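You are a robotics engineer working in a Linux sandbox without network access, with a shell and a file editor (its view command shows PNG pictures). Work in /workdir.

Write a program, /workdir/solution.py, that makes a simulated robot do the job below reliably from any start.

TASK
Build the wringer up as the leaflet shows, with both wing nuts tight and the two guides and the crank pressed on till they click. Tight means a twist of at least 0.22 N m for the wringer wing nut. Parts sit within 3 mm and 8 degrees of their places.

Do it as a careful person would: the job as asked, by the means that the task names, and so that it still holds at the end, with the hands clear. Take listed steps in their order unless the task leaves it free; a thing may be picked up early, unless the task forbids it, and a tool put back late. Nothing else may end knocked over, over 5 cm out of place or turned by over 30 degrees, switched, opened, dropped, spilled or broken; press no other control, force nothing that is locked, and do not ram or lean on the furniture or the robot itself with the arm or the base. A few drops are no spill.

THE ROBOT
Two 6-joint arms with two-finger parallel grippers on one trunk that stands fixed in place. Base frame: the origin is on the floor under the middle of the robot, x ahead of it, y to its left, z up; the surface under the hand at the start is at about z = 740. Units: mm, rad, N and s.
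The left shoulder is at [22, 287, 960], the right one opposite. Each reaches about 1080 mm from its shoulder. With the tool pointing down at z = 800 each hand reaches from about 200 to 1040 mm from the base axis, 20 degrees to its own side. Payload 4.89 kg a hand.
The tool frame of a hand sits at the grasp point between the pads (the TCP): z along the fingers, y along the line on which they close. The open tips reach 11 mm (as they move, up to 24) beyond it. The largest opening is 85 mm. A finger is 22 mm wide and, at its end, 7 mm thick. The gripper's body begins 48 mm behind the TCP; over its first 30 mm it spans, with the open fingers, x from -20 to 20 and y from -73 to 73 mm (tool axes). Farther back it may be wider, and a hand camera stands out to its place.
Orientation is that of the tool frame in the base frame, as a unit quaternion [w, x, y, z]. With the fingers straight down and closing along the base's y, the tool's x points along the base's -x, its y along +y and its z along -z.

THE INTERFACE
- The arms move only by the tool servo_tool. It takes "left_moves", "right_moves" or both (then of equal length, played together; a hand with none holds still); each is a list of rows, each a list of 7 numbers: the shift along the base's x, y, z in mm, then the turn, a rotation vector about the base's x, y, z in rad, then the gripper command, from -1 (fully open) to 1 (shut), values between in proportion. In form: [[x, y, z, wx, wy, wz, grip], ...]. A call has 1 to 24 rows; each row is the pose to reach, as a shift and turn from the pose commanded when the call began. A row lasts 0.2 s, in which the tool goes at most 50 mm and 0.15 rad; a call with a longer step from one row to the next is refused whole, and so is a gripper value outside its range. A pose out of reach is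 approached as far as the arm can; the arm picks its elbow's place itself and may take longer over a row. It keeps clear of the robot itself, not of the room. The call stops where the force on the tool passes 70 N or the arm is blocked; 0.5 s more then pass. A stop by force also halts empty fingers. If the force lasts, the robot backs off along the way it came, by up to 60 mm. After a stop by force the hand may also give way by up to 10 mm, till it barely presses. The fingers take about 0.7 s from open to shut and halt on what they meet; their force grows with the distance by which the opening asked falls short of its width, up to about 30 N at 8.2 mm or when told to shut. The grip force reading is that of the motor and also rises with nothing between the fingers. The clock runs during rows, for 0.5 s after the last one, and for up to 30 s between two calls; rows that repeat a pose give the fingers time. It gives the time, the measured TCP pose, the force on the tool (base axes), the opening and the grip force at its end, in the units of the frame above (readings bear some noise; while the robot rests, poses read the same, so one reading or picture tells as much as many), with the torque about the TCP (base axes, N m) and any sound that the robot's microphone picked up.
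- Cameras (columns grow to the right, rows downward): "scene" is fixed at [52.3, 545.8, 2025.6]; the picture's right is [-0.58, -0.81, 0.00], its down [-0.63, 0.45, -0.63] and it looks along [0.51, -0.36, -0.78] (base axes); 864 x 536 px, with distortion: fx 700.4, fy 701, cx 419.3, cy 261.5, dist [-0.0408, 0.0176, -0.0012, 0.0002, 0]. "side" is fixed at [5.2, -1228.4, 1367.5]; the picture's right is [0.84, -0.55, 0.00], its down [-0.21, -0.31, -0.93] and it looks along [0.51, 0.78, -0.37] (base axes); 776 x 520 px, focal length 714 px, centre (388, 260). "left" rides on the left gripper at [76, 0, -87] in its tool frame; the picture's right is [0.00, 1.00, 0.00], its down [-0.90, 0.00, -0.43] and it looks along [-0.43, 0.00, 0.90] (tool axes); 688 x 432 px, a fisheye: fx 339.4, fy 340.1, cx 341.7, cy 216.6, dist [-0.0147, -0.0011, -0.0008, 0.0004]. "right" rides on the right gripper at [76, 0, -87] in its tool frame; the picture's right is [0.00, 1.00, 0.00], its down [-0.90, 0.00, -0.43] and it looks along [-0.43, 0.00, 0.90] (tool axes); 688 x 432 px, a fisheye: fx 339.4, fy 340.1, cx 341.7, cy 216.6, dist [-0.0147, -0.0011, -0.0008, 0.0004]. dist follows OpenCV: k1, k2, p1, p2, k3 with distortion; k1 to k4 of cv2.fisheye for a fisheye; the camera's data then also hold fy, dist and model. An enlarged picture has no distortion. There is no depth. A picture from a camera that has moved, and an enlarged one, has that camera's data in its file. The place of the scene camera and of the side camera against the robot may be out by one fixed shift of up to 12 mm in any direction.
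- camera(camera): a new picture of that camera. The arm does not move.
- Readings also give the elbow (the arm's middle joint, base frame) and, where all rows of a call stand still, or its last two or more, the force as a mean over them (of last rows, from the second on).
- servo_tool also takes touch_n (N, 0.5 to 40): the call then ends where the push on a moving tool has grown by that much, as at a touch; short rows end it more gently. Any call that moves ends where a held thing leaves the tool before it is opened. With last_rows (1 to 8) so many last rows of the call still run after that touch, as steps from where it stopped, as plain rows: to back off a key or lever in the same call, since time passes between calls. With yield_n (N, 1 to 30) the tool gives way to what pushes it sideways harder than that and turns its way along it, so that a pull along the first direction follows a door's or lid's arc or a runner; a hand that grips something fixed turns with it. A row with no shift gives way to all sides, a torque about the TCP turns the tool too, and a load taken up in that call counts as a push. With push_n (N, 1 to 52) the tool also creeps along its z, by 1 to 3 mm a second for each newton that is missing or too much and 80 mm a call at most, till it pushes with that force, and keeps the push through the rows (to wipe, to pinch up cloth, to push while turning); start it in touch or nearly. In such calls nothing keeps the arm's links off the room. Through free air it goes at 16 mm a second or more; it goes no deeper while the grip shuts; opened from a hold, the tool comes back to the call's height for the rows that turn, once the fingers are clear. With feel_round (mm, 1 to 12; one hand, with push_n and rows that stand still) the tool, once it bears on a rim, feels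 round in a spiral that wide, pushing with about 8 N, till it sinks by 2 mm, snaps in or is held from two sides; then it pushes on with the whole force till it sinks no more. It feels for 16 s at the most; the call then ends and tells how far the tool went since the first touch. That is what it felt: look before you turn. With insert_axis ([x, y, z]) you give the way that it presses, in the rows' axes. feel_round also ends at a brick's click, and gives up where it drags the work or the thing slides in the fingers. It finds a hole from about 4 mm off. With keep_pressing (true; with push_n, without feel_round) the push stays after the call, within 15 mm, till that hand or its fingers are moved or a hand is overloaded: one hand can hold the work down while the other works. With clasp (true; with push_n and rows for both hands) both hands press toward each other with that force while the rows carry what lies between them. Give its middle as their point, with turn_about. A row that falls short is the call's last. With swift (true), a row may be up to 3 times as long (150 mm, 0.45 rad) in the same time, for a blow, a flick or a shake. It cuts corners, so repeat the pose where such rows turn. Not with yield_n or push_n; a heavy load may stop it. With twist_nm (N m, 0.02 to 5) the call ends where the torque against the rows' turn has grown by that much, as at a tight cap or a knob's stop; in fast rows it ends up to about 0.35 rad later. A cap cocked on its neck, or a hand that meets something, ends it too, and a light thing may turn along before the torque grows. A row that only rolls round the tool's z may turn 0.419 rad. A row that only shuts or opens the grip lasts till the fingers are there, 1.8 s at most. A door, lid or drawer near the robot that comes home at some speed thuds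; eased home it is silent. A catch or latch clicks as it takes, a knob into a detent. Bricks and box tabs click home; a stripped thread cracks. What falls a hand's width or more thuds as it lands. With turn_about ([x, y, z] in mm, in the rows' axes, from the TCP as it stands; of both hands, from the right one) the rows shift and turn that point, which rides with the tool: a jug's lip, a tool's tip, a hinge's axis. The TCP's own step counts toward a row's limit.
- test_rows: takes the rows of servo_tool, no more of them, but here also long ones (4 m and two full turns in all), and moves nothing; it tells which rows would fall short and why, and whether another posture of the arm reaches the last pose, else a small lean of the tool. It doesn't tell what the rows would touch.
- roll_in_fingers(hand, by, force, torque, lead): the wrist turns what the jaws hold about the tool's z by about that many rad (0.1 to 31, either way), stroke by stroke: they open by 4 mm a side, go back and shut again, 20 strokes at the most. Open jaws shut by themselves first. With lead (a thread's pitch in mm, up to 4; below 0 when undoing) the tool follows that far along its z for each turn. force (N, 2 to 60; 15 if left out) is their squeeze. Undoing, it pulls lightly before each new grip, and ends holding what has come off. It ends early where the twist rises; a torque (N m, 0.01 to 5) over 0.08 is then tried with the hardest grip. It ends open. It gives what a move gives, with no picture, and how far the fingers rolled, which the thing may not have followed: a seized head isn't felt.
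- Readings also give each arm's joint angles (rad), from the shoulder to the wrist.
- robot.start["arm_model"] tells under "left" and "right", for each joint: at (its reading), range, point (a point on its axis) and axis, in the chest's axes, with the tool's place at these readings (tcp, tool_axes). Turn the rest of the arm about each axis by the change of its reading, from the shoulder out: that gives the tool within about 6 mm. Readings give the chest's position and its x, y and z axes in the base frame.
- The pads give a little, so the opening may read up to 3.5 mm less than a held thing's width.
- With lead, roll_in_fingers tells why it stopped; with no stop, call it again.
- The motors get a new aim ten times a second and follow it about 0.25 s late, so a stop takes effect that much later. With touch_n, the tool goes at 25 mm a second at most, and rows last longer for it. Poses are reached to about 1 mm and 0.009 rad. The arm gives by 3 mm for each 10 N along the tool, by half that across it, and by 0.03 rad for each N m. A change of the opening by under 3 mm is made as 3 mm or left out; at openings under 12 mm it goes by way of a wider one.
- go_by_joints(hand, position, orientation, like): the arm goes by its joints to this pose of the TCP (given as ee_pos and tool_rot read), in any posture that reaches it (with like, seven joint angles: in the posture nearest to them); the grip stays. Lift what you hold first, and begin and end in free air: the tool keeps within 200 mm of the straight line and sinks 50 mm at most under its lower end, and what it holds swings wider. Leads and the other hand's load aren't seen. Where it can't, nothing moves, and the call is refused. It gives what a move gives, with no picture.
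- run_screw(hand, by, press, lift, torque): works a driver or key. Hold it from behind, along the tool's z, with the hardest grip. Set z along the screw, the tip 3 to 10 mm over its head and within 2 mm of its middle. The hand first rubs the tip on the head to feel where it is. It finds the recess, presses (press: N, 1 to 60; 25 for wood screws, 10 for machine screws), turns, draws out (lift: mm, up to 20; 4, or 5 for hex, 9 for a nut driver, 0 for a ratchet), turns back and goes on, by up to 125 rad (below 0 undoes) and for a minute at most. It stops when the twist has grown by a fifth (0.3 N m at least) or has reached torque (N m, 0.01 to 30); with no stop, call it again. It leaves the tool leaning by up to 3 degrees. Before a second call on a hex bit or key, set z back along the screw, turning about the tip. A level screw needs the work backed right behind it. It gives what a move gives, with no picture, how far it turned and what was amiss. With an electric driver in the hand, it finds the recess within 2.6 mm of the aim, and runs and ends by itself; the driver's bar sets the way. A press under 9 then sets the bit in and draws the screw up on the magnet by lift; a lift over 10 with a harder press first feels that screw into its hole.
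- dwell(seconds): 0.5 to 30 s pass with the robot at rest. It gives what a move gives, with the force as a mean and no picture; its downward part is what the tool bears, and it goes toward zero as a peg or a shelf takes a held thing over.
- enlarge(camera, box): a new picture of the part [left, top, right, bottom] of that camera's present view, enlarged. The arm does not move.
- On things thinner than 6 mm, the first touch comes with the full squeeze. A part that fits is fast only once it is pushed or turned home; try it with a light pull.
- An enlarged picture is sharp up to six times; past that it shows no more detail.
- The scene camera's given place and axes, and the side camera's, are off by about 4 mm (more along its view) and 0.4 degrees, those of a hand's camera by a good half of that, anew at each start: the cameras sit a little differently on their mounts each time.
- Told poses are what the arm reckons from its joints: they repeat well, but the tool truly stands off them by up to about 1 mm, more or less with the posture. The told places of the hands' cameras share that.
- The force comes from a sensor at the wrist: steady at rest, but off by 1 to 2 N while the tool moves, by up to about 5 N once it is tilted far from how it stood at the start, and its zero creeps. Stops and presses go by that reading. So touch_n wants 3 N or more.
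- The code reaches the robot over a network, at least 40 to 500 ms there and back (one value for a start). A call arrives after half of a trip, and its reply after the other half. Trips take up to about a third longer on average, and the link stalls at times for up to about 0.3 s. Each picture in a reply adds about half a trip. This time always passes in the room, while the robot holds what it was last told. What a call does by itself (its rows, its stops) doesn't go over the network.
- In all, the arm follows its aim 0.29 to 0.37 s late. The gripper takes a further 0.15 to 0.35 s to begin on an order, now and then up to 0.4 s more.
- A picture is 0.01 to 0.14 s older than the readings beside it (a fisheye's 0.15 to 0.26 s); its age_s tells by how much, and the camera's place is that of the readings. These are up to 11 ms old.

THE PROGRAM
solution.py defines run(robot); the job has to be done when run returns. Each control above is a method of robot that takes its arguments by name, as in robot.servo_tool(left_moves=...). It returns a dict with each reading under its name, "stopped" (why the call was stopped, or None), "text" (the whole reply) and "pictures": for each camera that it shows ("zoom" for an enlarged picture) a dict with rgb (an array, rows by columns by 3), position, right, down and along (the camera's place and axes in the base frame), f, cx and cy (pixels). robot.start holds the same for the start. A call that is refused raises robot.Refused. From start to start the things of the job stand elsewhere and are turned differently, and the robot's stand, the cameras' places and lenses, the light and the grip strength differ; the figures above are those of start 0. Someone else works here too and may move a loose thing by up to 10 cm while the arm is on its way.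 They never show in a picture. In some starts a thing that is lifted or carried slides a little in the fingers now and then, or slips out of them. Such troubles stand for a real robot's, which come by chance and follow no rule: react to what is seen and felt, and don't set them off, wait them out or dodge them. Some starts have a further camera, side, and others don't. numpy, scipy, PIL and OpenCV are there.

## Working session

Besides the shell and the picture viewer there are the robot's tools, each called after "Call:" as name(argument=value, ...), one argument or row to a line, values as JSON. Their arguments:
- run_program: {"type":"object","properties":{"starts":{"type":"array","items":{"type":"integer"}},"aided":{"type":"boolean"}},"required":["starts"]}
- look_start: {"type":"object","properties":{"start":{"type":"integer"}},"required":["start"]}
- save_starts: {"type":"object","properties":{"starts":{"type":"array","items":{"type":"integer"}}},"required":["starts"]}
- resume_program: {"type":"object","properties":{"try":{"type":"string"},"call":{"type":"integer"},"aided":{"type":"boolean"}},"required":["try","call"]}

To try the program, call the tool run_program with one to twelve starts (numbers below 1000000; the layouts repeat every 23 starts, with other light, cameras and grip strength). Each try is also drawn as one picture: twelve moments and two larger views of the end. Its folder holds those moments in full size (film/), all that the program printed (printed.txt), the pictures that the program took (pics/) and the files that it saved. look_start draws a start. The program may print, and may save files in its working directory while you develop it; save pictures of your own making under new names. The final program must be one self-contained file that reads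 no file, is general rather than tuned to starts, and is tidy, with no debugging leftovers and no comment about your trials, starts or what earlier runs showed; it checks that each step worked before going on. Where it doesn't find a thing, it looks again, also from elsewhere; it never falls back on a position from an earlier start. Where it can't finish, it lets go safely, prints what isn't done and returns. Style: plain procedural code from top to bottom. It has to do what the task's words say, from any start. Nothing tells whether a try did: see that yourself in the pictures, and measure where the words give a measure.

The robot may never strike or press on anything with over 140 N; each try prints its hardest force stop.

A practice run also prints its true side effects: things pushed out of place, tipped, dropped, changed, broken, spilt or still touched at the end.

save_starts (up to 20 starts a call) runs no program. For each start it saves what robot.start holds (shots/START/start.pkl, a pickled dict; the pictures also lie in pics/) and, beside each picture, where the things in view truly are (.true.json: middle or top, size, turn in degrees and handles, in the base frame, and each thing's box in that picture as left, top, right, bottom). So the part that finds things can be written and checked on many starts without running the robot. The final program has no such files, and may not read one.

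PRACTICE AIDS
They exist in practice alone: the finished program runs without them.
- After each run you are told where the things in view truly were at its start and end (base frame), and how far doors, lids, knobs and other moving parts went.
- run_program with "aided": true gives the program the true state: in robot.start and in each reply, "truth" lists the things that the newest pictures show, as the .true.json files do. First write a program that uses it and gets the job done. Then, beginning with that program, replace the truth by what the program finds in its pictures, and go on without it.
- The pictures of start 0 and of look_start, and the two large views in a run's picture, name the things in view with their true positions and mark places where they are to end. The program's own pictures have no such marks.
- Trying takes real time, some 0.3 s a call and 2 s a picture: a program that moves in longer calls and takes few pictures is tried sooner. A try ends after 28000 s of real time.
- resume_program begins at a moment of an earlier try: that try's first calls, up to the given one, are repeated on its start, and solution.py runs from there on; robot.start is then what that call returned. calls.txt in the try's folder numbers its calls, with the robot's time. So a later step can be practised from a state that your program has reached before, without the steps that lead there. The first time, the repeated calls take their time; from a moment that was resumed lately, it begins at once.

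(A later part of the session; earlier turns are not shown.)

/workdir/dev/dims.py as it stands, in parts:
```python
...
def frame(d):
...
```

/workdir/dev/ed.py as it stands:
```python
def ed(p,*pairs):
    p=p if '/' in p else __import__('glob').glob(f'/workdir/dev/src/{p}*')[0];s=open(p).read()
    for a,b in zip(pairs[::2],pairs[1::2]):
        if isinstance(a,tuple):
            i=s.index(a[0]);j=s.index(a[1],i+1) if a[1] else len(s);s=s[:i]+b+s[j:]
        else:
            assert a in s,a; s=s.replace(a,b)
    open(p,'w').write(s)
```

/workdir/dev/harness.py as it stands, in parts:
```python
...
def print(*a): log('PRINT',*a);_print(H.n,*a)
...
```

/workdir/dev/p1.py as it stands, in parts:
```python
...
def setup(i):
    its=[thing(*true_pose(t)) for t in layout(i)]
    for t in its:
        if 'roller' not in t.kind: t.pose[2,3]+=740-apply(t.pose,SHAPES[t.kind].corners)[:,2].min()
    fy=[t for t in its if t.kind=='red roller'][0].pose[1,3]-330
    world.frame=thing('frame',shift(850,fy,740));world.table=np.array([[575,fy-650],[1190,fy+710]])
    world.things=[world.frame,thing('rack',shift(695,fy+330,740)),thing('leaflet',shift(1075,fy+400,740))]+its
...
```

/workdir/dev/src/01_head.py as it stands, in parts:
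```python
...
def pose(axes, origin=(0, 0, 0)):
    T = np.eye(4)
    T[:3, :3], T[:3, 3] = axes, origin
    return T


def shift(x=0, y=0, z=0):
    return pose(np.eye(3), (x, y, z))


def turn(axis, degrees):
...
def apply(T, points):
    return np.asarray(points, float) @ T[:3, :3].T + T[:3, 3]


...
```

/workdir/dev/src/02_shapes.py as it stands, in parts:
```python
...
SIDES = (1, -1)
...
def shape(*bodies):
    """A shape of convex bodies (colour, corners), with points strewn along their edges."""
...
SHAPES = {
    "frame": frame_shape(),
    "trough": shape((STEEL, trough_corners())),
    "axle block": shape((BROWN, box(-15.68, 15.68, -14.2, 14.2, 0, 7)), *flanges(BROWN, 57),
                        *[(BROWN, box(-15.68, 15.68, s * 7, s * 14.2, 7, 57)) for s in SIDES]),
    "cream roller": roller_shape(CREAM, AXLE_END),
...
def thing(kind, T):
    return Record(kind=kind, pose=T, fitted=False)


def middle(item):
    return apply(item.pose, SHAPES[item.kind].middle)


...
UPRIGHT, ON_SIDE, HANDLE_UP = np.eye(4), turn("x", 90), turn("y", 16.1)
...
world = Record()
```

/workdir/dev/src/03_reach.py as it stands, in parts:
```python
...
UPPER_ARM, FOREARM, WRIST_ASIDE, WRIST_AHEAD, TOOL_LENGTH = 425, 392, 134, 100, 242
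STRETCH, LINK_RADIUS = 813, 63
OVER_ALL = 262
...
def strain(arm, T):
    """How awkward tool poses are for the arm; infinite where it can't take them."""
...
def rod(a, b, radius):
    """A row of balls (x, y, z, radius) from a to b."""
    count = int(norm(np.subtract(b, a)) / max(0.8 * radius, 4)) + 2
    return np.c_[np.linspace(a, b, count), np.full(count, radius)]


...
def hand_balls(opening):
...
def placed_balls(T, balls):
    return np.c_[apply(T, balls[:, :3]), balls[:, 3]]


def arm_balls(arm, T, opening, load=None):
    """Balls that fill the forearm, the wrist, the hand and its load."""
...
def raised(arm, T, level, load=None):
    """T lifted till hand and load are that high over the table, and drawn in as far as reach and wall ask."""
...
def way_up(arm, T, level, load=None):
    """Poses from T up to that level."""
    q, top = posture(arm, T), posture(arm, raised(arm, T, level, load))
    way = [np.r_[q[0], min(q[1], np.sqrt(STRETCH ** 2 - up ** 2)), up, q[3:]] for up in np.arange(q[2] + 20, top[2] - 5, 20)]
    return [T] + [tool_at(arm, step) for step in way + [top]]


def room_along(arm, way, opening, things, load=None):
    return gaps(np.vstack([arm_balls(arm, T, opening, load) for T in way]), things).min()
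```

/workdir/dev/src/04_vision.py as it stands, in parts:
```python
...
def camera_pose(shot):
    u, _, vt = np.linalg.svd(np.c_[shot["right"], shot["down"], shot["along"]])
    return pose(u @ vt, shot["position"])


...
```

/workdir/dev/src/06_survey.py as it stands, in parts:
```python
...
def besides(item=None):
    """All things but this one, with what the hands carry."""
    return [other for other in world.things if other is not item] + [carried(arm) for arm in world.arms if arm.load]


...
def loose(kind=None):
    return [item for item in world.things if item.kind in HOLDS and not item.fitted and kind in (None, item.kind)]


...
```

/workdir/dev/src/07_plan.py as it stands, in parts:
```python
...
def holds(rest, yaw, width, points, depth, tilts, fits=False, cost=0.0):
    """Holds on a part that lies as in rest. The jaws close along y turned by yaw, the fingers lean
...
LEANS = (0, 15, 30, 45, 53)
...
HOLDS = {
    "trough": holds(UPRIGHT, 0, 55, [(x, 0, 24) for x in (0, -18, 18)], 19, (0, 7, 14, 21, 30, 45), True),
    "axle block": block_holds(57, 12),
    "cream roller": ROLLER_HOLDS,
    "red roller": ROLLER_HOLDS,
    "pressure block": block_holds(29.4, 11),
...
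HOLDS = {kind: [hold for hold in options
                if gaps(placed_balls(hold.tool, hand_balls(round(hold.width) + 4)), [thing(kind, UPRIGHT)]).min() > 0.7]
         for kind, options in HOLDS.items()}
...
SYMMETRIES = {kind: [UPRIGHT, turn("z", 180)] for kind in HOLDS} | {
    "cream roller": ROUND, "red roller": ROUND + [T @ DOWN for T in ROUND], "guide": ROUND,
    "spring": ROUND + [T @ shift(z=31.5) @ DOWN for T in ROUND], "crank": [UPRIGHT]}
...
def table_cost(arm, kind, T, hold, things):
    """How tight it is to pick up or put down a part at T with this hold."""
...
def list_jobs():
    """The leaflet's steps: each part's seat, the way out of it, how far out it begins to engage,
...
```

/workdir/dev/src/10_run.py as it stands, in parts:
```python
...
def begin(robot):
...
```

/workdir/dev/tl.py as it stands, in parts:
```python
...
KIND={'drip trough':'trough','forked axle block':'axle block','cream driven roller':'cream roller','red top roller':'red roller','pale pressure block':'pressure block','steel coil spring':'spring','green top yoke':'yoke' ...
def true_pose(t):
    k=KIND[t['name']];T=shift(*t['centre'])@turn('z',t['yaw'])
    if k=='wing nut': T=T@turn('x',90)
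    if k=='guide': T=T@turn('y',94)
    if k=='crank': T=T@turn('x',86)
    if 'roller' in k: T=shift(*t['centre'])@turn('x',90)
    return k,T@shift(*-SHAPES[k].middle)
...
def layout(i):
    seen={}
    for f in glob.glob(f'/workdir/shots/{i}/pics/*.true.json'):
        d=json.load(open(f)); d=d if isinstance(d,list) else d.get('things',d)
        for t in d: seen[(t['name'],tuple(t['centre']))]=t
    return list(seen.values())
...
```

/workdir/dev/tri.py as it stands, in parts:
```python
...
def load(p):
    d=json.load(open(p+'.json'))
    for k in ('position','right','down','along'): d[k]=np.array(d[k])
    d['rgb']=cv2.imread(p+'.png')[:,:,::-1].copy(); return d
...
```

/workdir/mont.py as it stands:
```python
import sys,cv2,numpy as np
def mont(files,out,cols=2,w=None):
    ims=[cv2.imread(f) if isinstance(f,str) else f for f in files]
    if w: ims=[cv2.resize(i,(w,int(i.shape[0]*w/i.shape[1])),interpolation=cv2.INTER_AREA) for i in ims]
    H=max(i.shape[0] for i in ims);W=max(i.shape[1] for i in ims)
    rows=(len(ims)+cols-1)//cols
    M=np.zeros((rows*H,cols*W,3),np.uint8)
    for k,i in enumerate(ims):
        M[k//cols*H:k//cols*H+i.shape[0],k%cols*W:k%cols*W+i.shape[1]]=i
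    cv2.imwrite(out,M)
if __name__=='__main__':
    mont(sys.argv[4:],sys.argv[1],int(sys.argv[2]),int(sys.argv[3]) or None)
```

```bash
cd /workdir/dev
cat > t9.py <<'EOF'
from tl import *
S=pickle.load(open('/workdir/runs/023_start52/hand.pkl','rb'));fs=[]
for k,(s,T) in enumerate(S):
    im=s['rgb'][:,:,::-1].copy();E=camera_pose(s);B=placed_balls(inv(E)@T,hand_balls(30));m=np.zeros(im.shape[:2],np.uint8)
    for x,y,z,r in B: cv2.circle(m,(int(x/z*s['f']+s['cx']),int(y/z*s['f']+s['cy'])),int(r/z*s['f']),1,-1)
    cv2.drawContours(im,cv2.findContours(m,cv2.RETR_LIST,cv2.CHAIN_APPROX_NONE)[0],-1,(0,0,255),1)
    cv2.imwrite(f'/tmp/h{k}.png',im);fs.append(f'/tmp/h{k}.png')
os.system('cd /workdir; python3 mont.py pics/m1.png 3 520 '+' '.join(fs)+' runs/023_start52/v0294_s.jpg runs/023_start52/v0311_s.jpg runs/023_start52/v0313_s.jpg')
EOF
python3 t9.py
```

```text
(no output)
```

View /workdir/pics/m1.png

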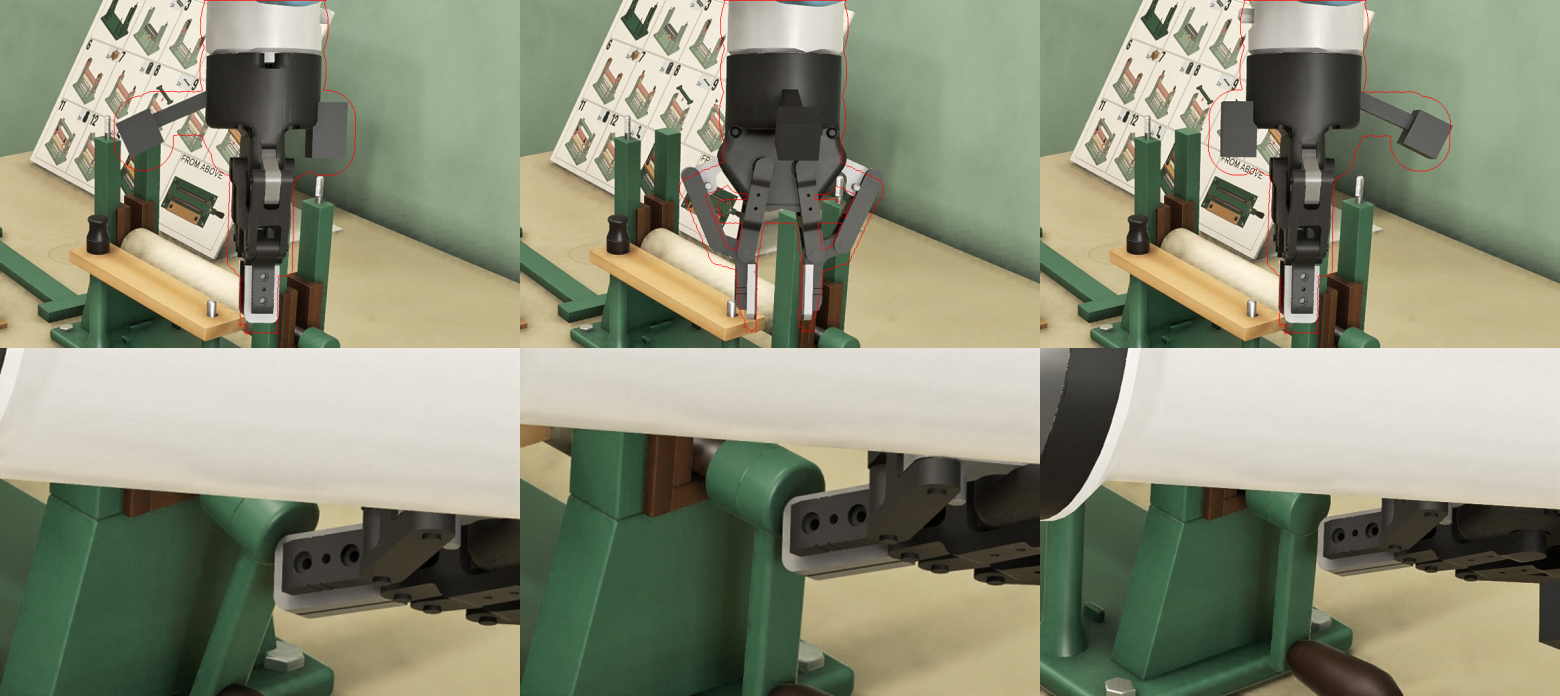

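```bash
cd /workdir/dev; cat p1.py; cat > lay2.py <<'EOF'
from tl import *
ims=[]
for i in range(20):
    L=layout(i);im=np.full((200,390,3),235,np.uint8)
    fy=[-100,-100,0,-150,50,-100,-150,50,350,-50,50,50,-100,-150,-50,-150,-150,-100,50,-100][i]
    its=[thing('frame',shift(850,fy,740))]+[thing(*true_pose(t)) for t in L if t['name'] in KIND]
    px=lambda p:np.c_[195-(p[:,1]-fy)*.27,(1200-p[:,0])*.27]
    cols=[(150,200,200),(0,140,0),(0,128,255),(40,60,140),(0,0,0),(0,200,220),(255,150,0),(0,0,255),(180,180,180),(255,0,255),(0,0,0)]
    for s in SIDES:
        for r in (1020,1100): cv2.circle(im,tuple(px(np.array([[60,420*s]]))[0].astype(int)),int((r-100)*.27),(200,200,255),1)
    for it in its:
        for c,h in zip(SHAPES[it.kind].colours,SHAPES[it.kind].hulls):
            cv2.fillConvexPoly(im,(cv2.convexHull(px(apply(it.pose,h)).astype(np.float32))*16).astype(np.int32),cols[c],cv2.LINE_AA,4)
    cv2.putText(im,str(i),(3,18),0,.6,(0,0,0),1);cv2.rectangle(im,(0,0),(389,199),(0,0,0));ims.append(im)
cv2.imwrite('/workdir/pics/m1.png',np.vstack([np.hstack(ims[k:k+4]) for k in range(0,20,4)]))
print({t['name'] for i in range(20) for t in layout(i)}-set(KIND))
EOF
python3 lay2.py
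```

```text
from tl import *
import time,pickle
world.table_z=740;world.surveyed=True
world.arms=[Record(name=h,side=s,base=np.array([60,420*s,960.]),load=None) for h,s in(('left',1),('right',-1))]
def setup(i):
    its=[thing(*true_pose(t)) for t in layout(i)]
    for t in its:
        if 'roller' not in t.kind: t.pose[2,3]+=740-apply(t.pose,SHAPES[t.kind].corners)[:,2].min()
    fy=[t for t in its if t.kind=='red roller'][0].pose[1,3]-330
    world.frame=thing('frame',shift(850,fy,740));world.table=np.array([[575,fy-650],[1190,fy+710]])
    world.things=[world.frame,thing('rack',shift(695,fy+330,740)),thing('leaflet',shift(1075,fy+400,740))]+its
if __name__=='__main__':
  for i in map(int,sys.argv[1:]):
    setup(i);o=[];t0=time.time()
    for job in list_jobs():
        c=[t for t in world.things if t.kind==job.kind and not t.fitted]
        P=[(plan(t,job,[u for u in world.things if u is not t]),t) for t in c]
        p,t=min(P,key=lambda a:a[0].cost if a[0] else 1e9)
        o.append(job.kind[:4]+':'+('NONE' if not p else f'{p.cost:.1f}'+''.join(('LR'[c[0]] if k%2==0 else '>')+f'{np.degrees(np.arccos(min(1,-T[2,2]))):.0f}' for k,(c,T) in enumerate(zip(p.chain,p.tools)))))
        t.pose=job.seat;t.fitted=True
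    print(i,int(world.frame.pose[1,3]),round(time.time()-t0),*o,flush=True)
set()
```

View /workdir/pics/m1.png

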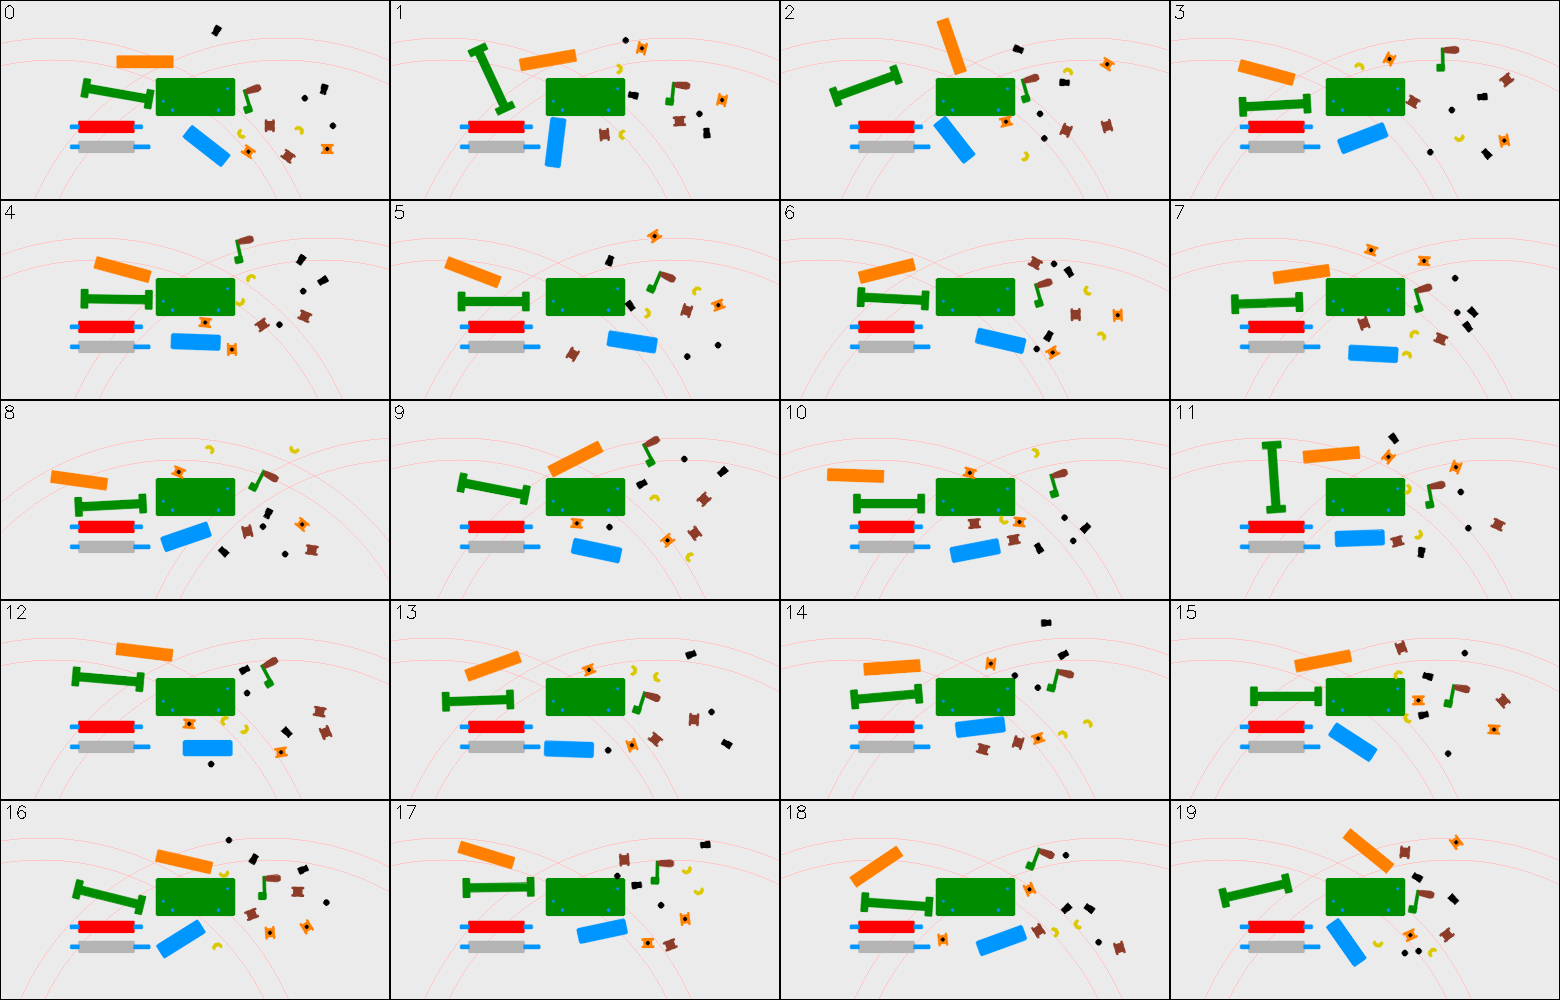

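```bash
cd /workdir/dev; python3 - <<'EOF'
from ed import ed
ed('03',
'''        rod((40, 0, -120), (70, 0, -120), 15), rod((-42, 0, -99), (-42, 0, -116), 20)])''',
'''        rod((40, 0, -120), (70, 0, -120), 15)] + [rod((x, -20, z), (x, 20, z), 7) for x in (-37, -48) for z in (-85, -98, -111)])''',
('def gaps(','def raised('),
'''def gaps(balls, things, enough=30):
    """The room between each ball and the nearest of the things."""
    room = np.full(len(balls), float(enough))
    low, high = (balls[:, :3] - balls[:, 3:]).min(0), (balls[:, :3] + balls[:, 3:]).max(0)
    for item in things:
        form, centre = SHAPES[item.kind], middle(item)
        if norm(centre - centre.clip(low, high)) > form.radius + enough:
            continue
        points = item.pose[:3, :3].T @ (balls[:, :3] - item.pose[:3, 3]).T
        near = np.flatnonzero(box_distance(points, *form.extent) - balls[:, 3] < room)
        points, radii = points[:, near], balls[near, 3]
        for planes, bounds in zip(form.planes, form.bounds) if len(near) else ():
            rough = box_distance(points, *bounds) - radii
            i = np.flatnonzero(rough < room[near])
            if len(i):
                exact = (planes[:, :3] @ points[:, i] + planes[:, 3:]).max(0) - radii[i]
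                room[near[i]] = np.minimum(room[near[i]], np.maximum(rough[i], exact))
    return room


''',
'def gaps(','''def box_distance(points, lo, hi):
    return np.sqrt(((points - points.clip(lo[:, None], hi[:, None])) ** 2).sum(0))


def gaps(''')
ed('02','corners=np.vstack(hulls), middle','corners=np.vstack(hulls), extent=(lo, hi), middle')
EOF
python3 -m cProfile -s tottime p1.py 16 | head -28 | cut -c1-220
```

```text
16 -150 23 trou:0.5R0>0 axle:3.7R10>10 axle:2.8R0>0 crea:1.1R0>0 red :1.1R0>0 pres:1.5R5>5 pres:1.5R10>10 spri:1.0R7>7 spri:3.9R30>30R0>0 yoke:1.5R30>30 wing:3.1R30>60R0>0 wing:NONE feed:NONE guid:5.2R0>0R30>63R20>20 gui
         22003383 function calls (21988740 primitive calls) in 24.919 seconds

   Ordered by: internal time

   ncalls  tottime  percall  cumtime  percall filename:lineno(function)
   400958    3.618    0.000    3.618    0.000 {method 'reduce' of 'numpy.ufunc' objects}
    13920    3.068    0.000   10.031    0.001 <string>:326(gaps)
   223308    1.984    0.000    2.858    0.000 _index_tricks_impl.py:344(__getitem__)
    40592    1.612    0.000    2.674    0.000 <string>:251(posture)
   477944    1.516    0.000    1.516    0.000 _methods.py:98(_clip)
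       21    1.124    0.054   23.409    1.115 <string>:1031(plan)
   104591    0.964    0.000    1.591    0.000 function_base.py:26(linspace)
   324806    0.959    0.000    1.011    0.000 <string>:60(apply)
   152885    0.781    0.000    3.321    0.000 <string>:322(box_distance)
   368614    0.683    0.000    1.199    0.000 _linalg.py:2623(norm)
    33566    0.611    0.000    8.203    0.000 <string>:308(arm_balls)
   124488    0.476    0.000    0.695    0.000 <string>:31(turn)
   344975    0.435    0.000    0.599    0.000 _twodim_base_impl.py:176(eye)
   101388    0.382    0.000    3.701    0.000 <string>:279(rod)
    40592    0.311    0.000    0.385    0.000 shape_base.py:380(stack)
  1087469    0.306    0.000    0.306    0.000 {built-in method numpy.array}
  2158019    0.303    0.000    0.352    0.000 {built-in method builtins.isinstance}
  1391328    0.207    0.000    0.207    0.000 {method 'append' of 'list' objects}
   343218    0.207    0.000    0.207    0.000 {method 'dot' of 'numpy.ndarray' objects}
    72330    0.197    0.000    0.401    0.000 shape_base.py:220(vstack)
       17    0.164    0.010    0.908    0.053 <string>:98(shape)
   152885    0.162    0.000    0.574    0.000 numeric.py:680(flatnonzero)
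```

```bash
cd /workdir/dev; python3 - <<'EOF'
from ed import ed
ed('03',
('def rod(','@lru_cache'),
'''def rod(a, b, radius):
    """A row of balls (x, y, z, radius) from a to b."""
    a, b = np.array([(*a, radius), (*b, radius)])
    count = int(norm(b - a) / max(0.8 * radius, 4)) + 1
    return a + (b - a) * np.arange(count + 1)[:, None] / count


''',
'    return np.c_[apply(T, balls[:, :3]), balls[:, 3]]','    return np.hstack([apply(T, balls[:, :3]), balls[:, 3:]])')
EOF
cat > p6.py <<'EOF'
from p1 import *
def pickable(it,things,skews=(0,)):
    H=HOLDS[it.kind];C=[]
    for sk in skews:
      P=shift(*middle(it))@turn('z',sk)@shift(*-middle(it))@it.pose
      for arm in world.arms:
        for S in SYMMETRIES[it.kind]:
            T=P@S;tools=T@np.array([h.tool for h in H]);c=strain(arm,tools)
            C+=[(c[k]+H[k].cost+abs(sk)/5,sk,arm,T,H[k]) for k in np.flatnonzero((c<99)&(abs(tools[:,2,1])<.3)&(tools[:,2,2]<0))]
    for c,sk,arm,T,h in sorted(C,key=lambda a:a[0]):
        if table_cost(arm,it.kind,T,h,things)<np.inf: return f'{sk}'
    return '-'
if __name__=='__main__':
  for i in map(int,sys.argv[1:]):
    setup(i);o=[];start=[thing(t.kind,t.pose) for t in world.things]
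    for job in list_jobs():
        c=[t for t in world.things if t.kind==job.kind and not t.fitted]
        p,t=max([(pickable(t,besides(t)),t) for t in c],key=lambda a:a[0])
        if p=='-':
            k=[u is t for u in world.things].index(True)
            o.append(f"{job.kind}{(middle(t)-world.frame.pose[:3,3])[:2].round()} start:{pickable(t,start[:k]+start[k+1:])} bare:{pickable(t,start[:3],(0,10,-10,20,-20,30,-30,45,-45))} |")
        t.pose=job.seat;t.fitted=True
    print(i,int(world.frame.pose[1,3]),*o,flush=True)
EOF
(python3 p6.py 0 1 2 3 4 5 6 7 8 9 > /tmp/a.txt & python3 p6.py 10 11 12 13 14 15 16 17 18 19 > /tmp/b.txt; wait); cat /tmp/a.txt /tmp/b.txt
```

```text
0 -100 guide[238. -78.] start:- bare:-20 |
1 -100 guide[  -1. -177.] start:0 bare:0 |
2 0 feed board[180.  88.] start:- bare:- |
3 -150 wing nut[107.  21.] start:- bare:20 |
4 50 wing nut[ -28. -167.] start:0 bare:0 | crank[ 168. -180.] start:- bare:10 |
5 -100 guide[ -40. -166.] start:0 bare:0 |
6 -150
7 50 pressure block[166. -21.] start:- bare:- |
8 350 pressure block[85. 62.] start:0 bare:0 | wing nut[170. -55.] start:- bare:- | wing nut[ 166. -365.] start:- bare:10 |
9 -50
10 50 pressure block[82. 21.] start:- bare:10 |
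11 50 wing nut[  20. -159.] start:- bare:10 |
12 -100 feed board[159. 189.] start:- bare:20 |
13 -150 pressure block[ 93. -13.] start:- bare:-10 |
14 -50
15 -150 wing nut[  77. -119.] start:- bare:- |
16 -150 wing nut[  76. -107.] start:- bare:- | feed board[123.  42.] start:- bare:- |
17 -100 spring[  70. -118.] start:- bare:- | feed board[148. 367.] start:- bare:-10 |
18 50
19 -100 axle block[ 158. -146.] start:- bare:10 | feed board[163. -11.] start:- bare:10 |
```

```bash
cd /workdir/dev; cat > t10.py <<'EOF'
from tl import *
S=pickle.load(open('/workdir/shots/0/start.pkl','rb'));begin(Record(start=S));fs=[]
for cam in('side','scene'):
    s=S['pictures'][cam];im=cv2.resize(s['rgb'][:,:,::-1],None,fx=2,fy=2,interpolation=cv2.INTER_CUBIC);E=camera_pose(s)
    for arm in world.arms:
        B=placed_balls(inv(E),arm_balls(arm,arm.tool,85));m=np.zeros(im.shape[:2],np.uint8)
        for x,y,z,r in B: cv2.circle(m,(int(2*(x/z*s['f']+s['cx'])),int(2*(y/z*s['f']+s['cy']))),int(2*r/z*s['f']),1,-1)
        cv2.drawContours(im,cv2.findContours(m,cv2.RETR_LIST,cv2.CHAIN_APPROX_NONE)[0],-1,(0,0,255),1)
    cv2.imwrite(f'/tmp/h{cam}.png',im);fs.append(f'/tmp/h{cam}.png')
os.system('cd /workdir; python3 mont.py pics/m1.png 2 800 '+' '.join(fs))
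print(S['arm_model']['left'])
EOF
python3 t10.py | cut -c1-1200
```

```text
{'at': [0.27663, 0.10926, 0.0, 1.47498, 1.58546, 1.57062, 0.27646], 'range': [[-2.96706, 2.96706], [-1.65806, 1.95477], [0.0, 0.0], [0.03491, 2.86234], [-1.15192, 4.76475], [-2.96706, 2.96706], [-3.05433, 3.05433]], 'point': [[60.0, 420.0, 0.0], [22.3, 287.2, 0.0], [22.3, 287.2, 0.0], [102.7, 400.6, 422.5], [479.7, 293.5, 417.2], [445.0, 171.4, 417.2], [541.3, 144.0, 317.3]], 'axis': [[0.0, 0.0, -1.0], [0.2732, 0.962, 0.0], [0.0, 0.0, 0.0], [0.2732, 0.962, 0.0], [-0.2732, -0.962, 0.0], [0.962, -0.2732, 0.0011], [-0.001, 0.0006, 1.0]], 'slides': [False, False, False, False, False, False, False], 'tcp': [541.5, 143.9, 175.2], 'tool_axes': [[-1.0, 0.0002, -0.001], [0.0002, 1.0, -0.0006], [0.001, -0.0006, -1.0]]}
```

View /workdir/pics/m1.png

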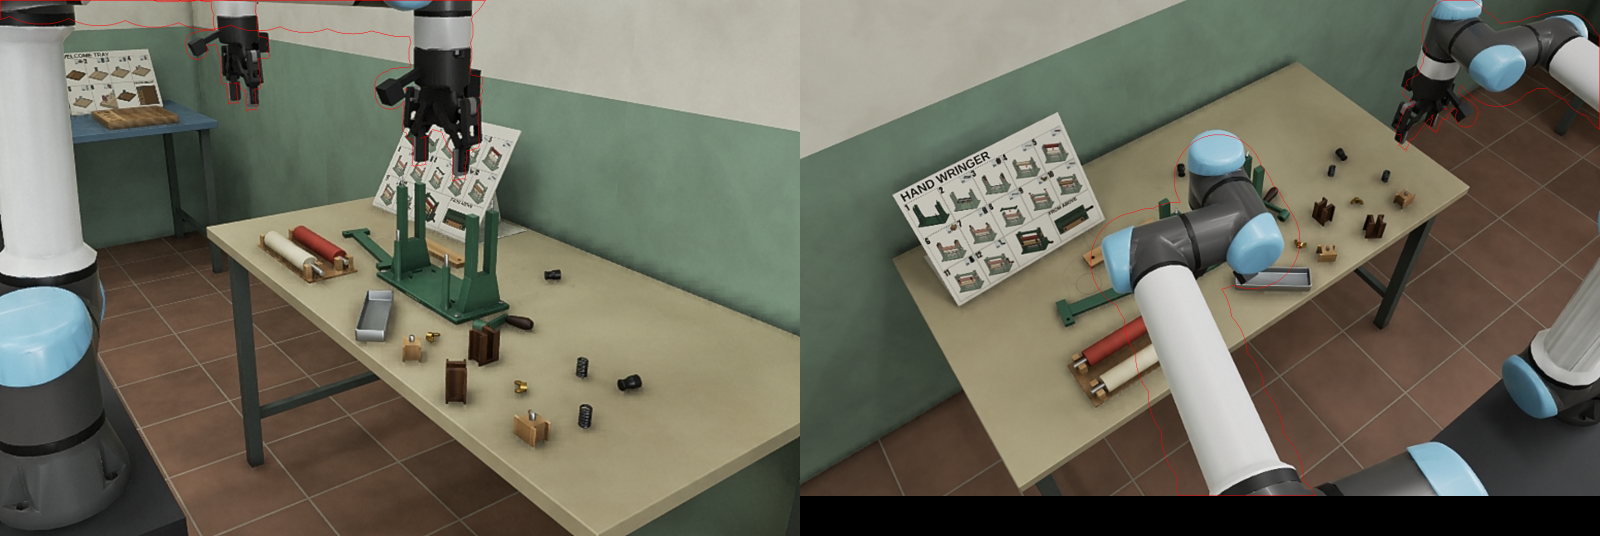

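```bash
cd /workdir/dev; python3 - <<'EOF'
from ed import ed
ed('03','STRETCH, LINK_RADIUS = 813, 63','STRETCH, LINK_RADIUS = 813, 47',
'rod((out, 10 * arm.side, up), bend','rod((out, 18 * arm.side, up), bend','rod(bend - 15 * ahead','rod(bend - 25 * ahead',
'rod((0, 0, -118), (0, 0, -TOOL_LENGTH - 22), 42)','rod((0, 0, -118), (0, 0, -TOOL_LENGTH - 32), 42)')
ed('07',('def block_holds','ROLLER_HOLDS ='),
'''LEANS = (0, 7, 15, 22, 30, 38, 45, 53)


def block_holds(top, depth):
    return (holds(UPRIGHT, 90, 31.4, [(0, y, top) for y in (0, -11, 11)], depth, (0, 5, 10, 15, 20), True)
            + holds(UPRIGHT, 90, 31.4, [(0, y, top) for y in (0, -11, 11)], 24, LEANS, cost=0.2)
            + holds(UPRIGHT, 0, 42.7, [(x, 0, top) for x in (-10, 10)], 26, LEANS, cost=0.5)
            + holds(ON_SIDE, 90, 31.4, [(0, 21.3, top - 10)], 22, (0, 45), cost=0.5))


def bar_holds(width):
    return (holds(UPRIGHT, 0, width, [(x, 0, 12) for x in (0, -20, 20)], 10.5, LEANS, True)
            + holds(UPRIGHT, 0, width, [(x, 0, 12) for x in (-40, 40)], 10.5, LEANS, cost=3))


''','bar_holds(30, 20)','bar_holds(30)','bar_holds(42, 20)','bar_holds(42)',
'''holds(UPRIGHT, 0, 19, [(0, 0, 31)], 21, LEANS, cost=0.2)''','''holds(UPRIGHT, 0, 19, [(0, 0, 31), (0, 0, 36)], 21, LEANS, cost=0.2)''',
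'''              + holds(ON_SIDE, 90, 24, [(65, 0, 62)], 9, LEANS, cost=1)
''','''              + holds(ON_SIDE, 90, 24, [(65, 0, 62)], 9, LEANS, cost=1)
''')
EOF
(python3 p6.py 0 1 2 3 4 5 6 7 8 9 > /tmp/a.txt & python3 p6.py 10 11 12 13 14 15 16 17 18 19 > /tmp/b.txt; wait); cat /tmp/a.txt /tmp/b.txt
```

```text
0 -100 guide[238. -78.] start:- bare:-20 |
1 -100 guide[  -1. -177.] start:0 bare:0 |
2 0 feed board[180.  88.] start:- bare:- |
3 -150 wing nut[107.  21.] start:- bare:10 |
4 50 wing nut[ -28. -167.] start:0 bare:0 |
5 -100 guide[ -40. -166.] start:0 bare:0 |
6 -150
7 50 pressure block[166. -21.] start:- bare:-10 |
8 350 wing nut[170. -55.] start:- bare:- | wing nut[ 166. -365.] start:- bare:10 |
9 -50
10 50 pressure block[82. 21.] start:0 bare:0 |
11 50 wing nut[  20. -159.] start:- bare:10 |
12 -100 feed board[159. 189.] start:- bare:20 |
13 -150
14 -50
15 -150 wing nut[  77. -119.] start:- bare:- |
16 -150 wing nut[  76. -107.] start:- bare:- |
17 -100 feed board[148. 367.] start:- bare:-10 |
18 50
19 -100 feed board[163. -11.] start:- bare:10 |
```

```bash
cd /workdir/dev; cat > p7.py <<'EOF'
from p1 import *
for i,kind,xy,width,z,offs in [(2,'feed board',(180,88),42,1.5,(0,-40,-70,-90,40,70,90)),(8,'wing nut',(170,-55),28,1.5,(0,)),(15,'wing nut',(77,-119),28,1.5,(0,)),(16,'wing nut',(76,-107),28,1.5,(0,)),(11,'wing nut',(20,-159),28,1.5,(0,)),(7,'pressure block',(166,-21),38,5,(0,)),(0,'guide',(238,-78),26,2,(0,))]:
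    setup(i);it=min(loose(kind),key=lambda t:norm((middle(t)-world.frame.pose[:3,3])[:2]-xy))
    print(i,kind,middle(it),'x axis yaw',np.degrees(np.arctan2(it.pose[1,0],it.pose[0,0])).round(),'z axis yaw',np.degrees(np.arctan2(it.pose[1,2],it.pose[0,2])).round())
    for off in offs:
      c=middle(it)+off*it.pose[:3,0]
      for arm in world.arms:
        o=[]
        for yaw in range(-90,90,10):
            H=holds(UPRIGHT,yaw,width,[(0,0,12)],12-z,range(0,70,3));best=(-9,0)
            for h in H:
                T=shift(c[0],c[1],740)@h.tool
                if strain(arm,T)<99:
                    best=max(best,(room_along(arm,way_up(arm,T,OVER_ALL),width+10,world.things[:3]),np.degrees(np.arccos(min(1,-T[2,2])))))
            if best[0]>0: o.append(f'{yaw+90}:{best[0]:.0f}@{best[1]:.0f}')
        if o: print('  ',off,arm.name,*o)
EOF
python3 p7.py
```

```text
2 feed board [1030.   88.  746.] x axis yaw -161.0 z axis yaw 0.0
   0 left 30:30@60 40:30@51 50:22@42
   -40 left 50:18@45 60:23@51
   40 left 10:28@45 20:27@33 30:23@33 40:9@39
   70 left 0:10@48 10:7@27 20:11@27 90:1@42 100:7@36 110:1@60
   90 left 10:1@27 90:4@27 110:5@57 120:2@42
   90 right 110:3@45 120:9@45 130:2@39
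8 wing nut [1020.   295.   747.8] x axis yaw -134.0 z axis yaw 136.0
15 wing nut [ 927.  -269.   747.8] x axis yaw -48.0 z axis yaw -138.0
16 wing nut [ 926.  -257.   747.8] x axis yaw 105.0 z axis yaw 15.0
11 wing nut [ 870.  -109.   747.8] x axis yaw 165.0 z axis yaw 75.0
   0 right 0:7@54 10:5@57 20:2@48 160:2@48 170:4@54
7 pressure block [1016.     29.    760.55] x axis yaw -18.0 z axis yaw 0.0
0 guide [1088.  -178.   750.8] x axis yaw -30.0 z axis yaw 150.0
   0 right 120:9@57 130:30@66
```

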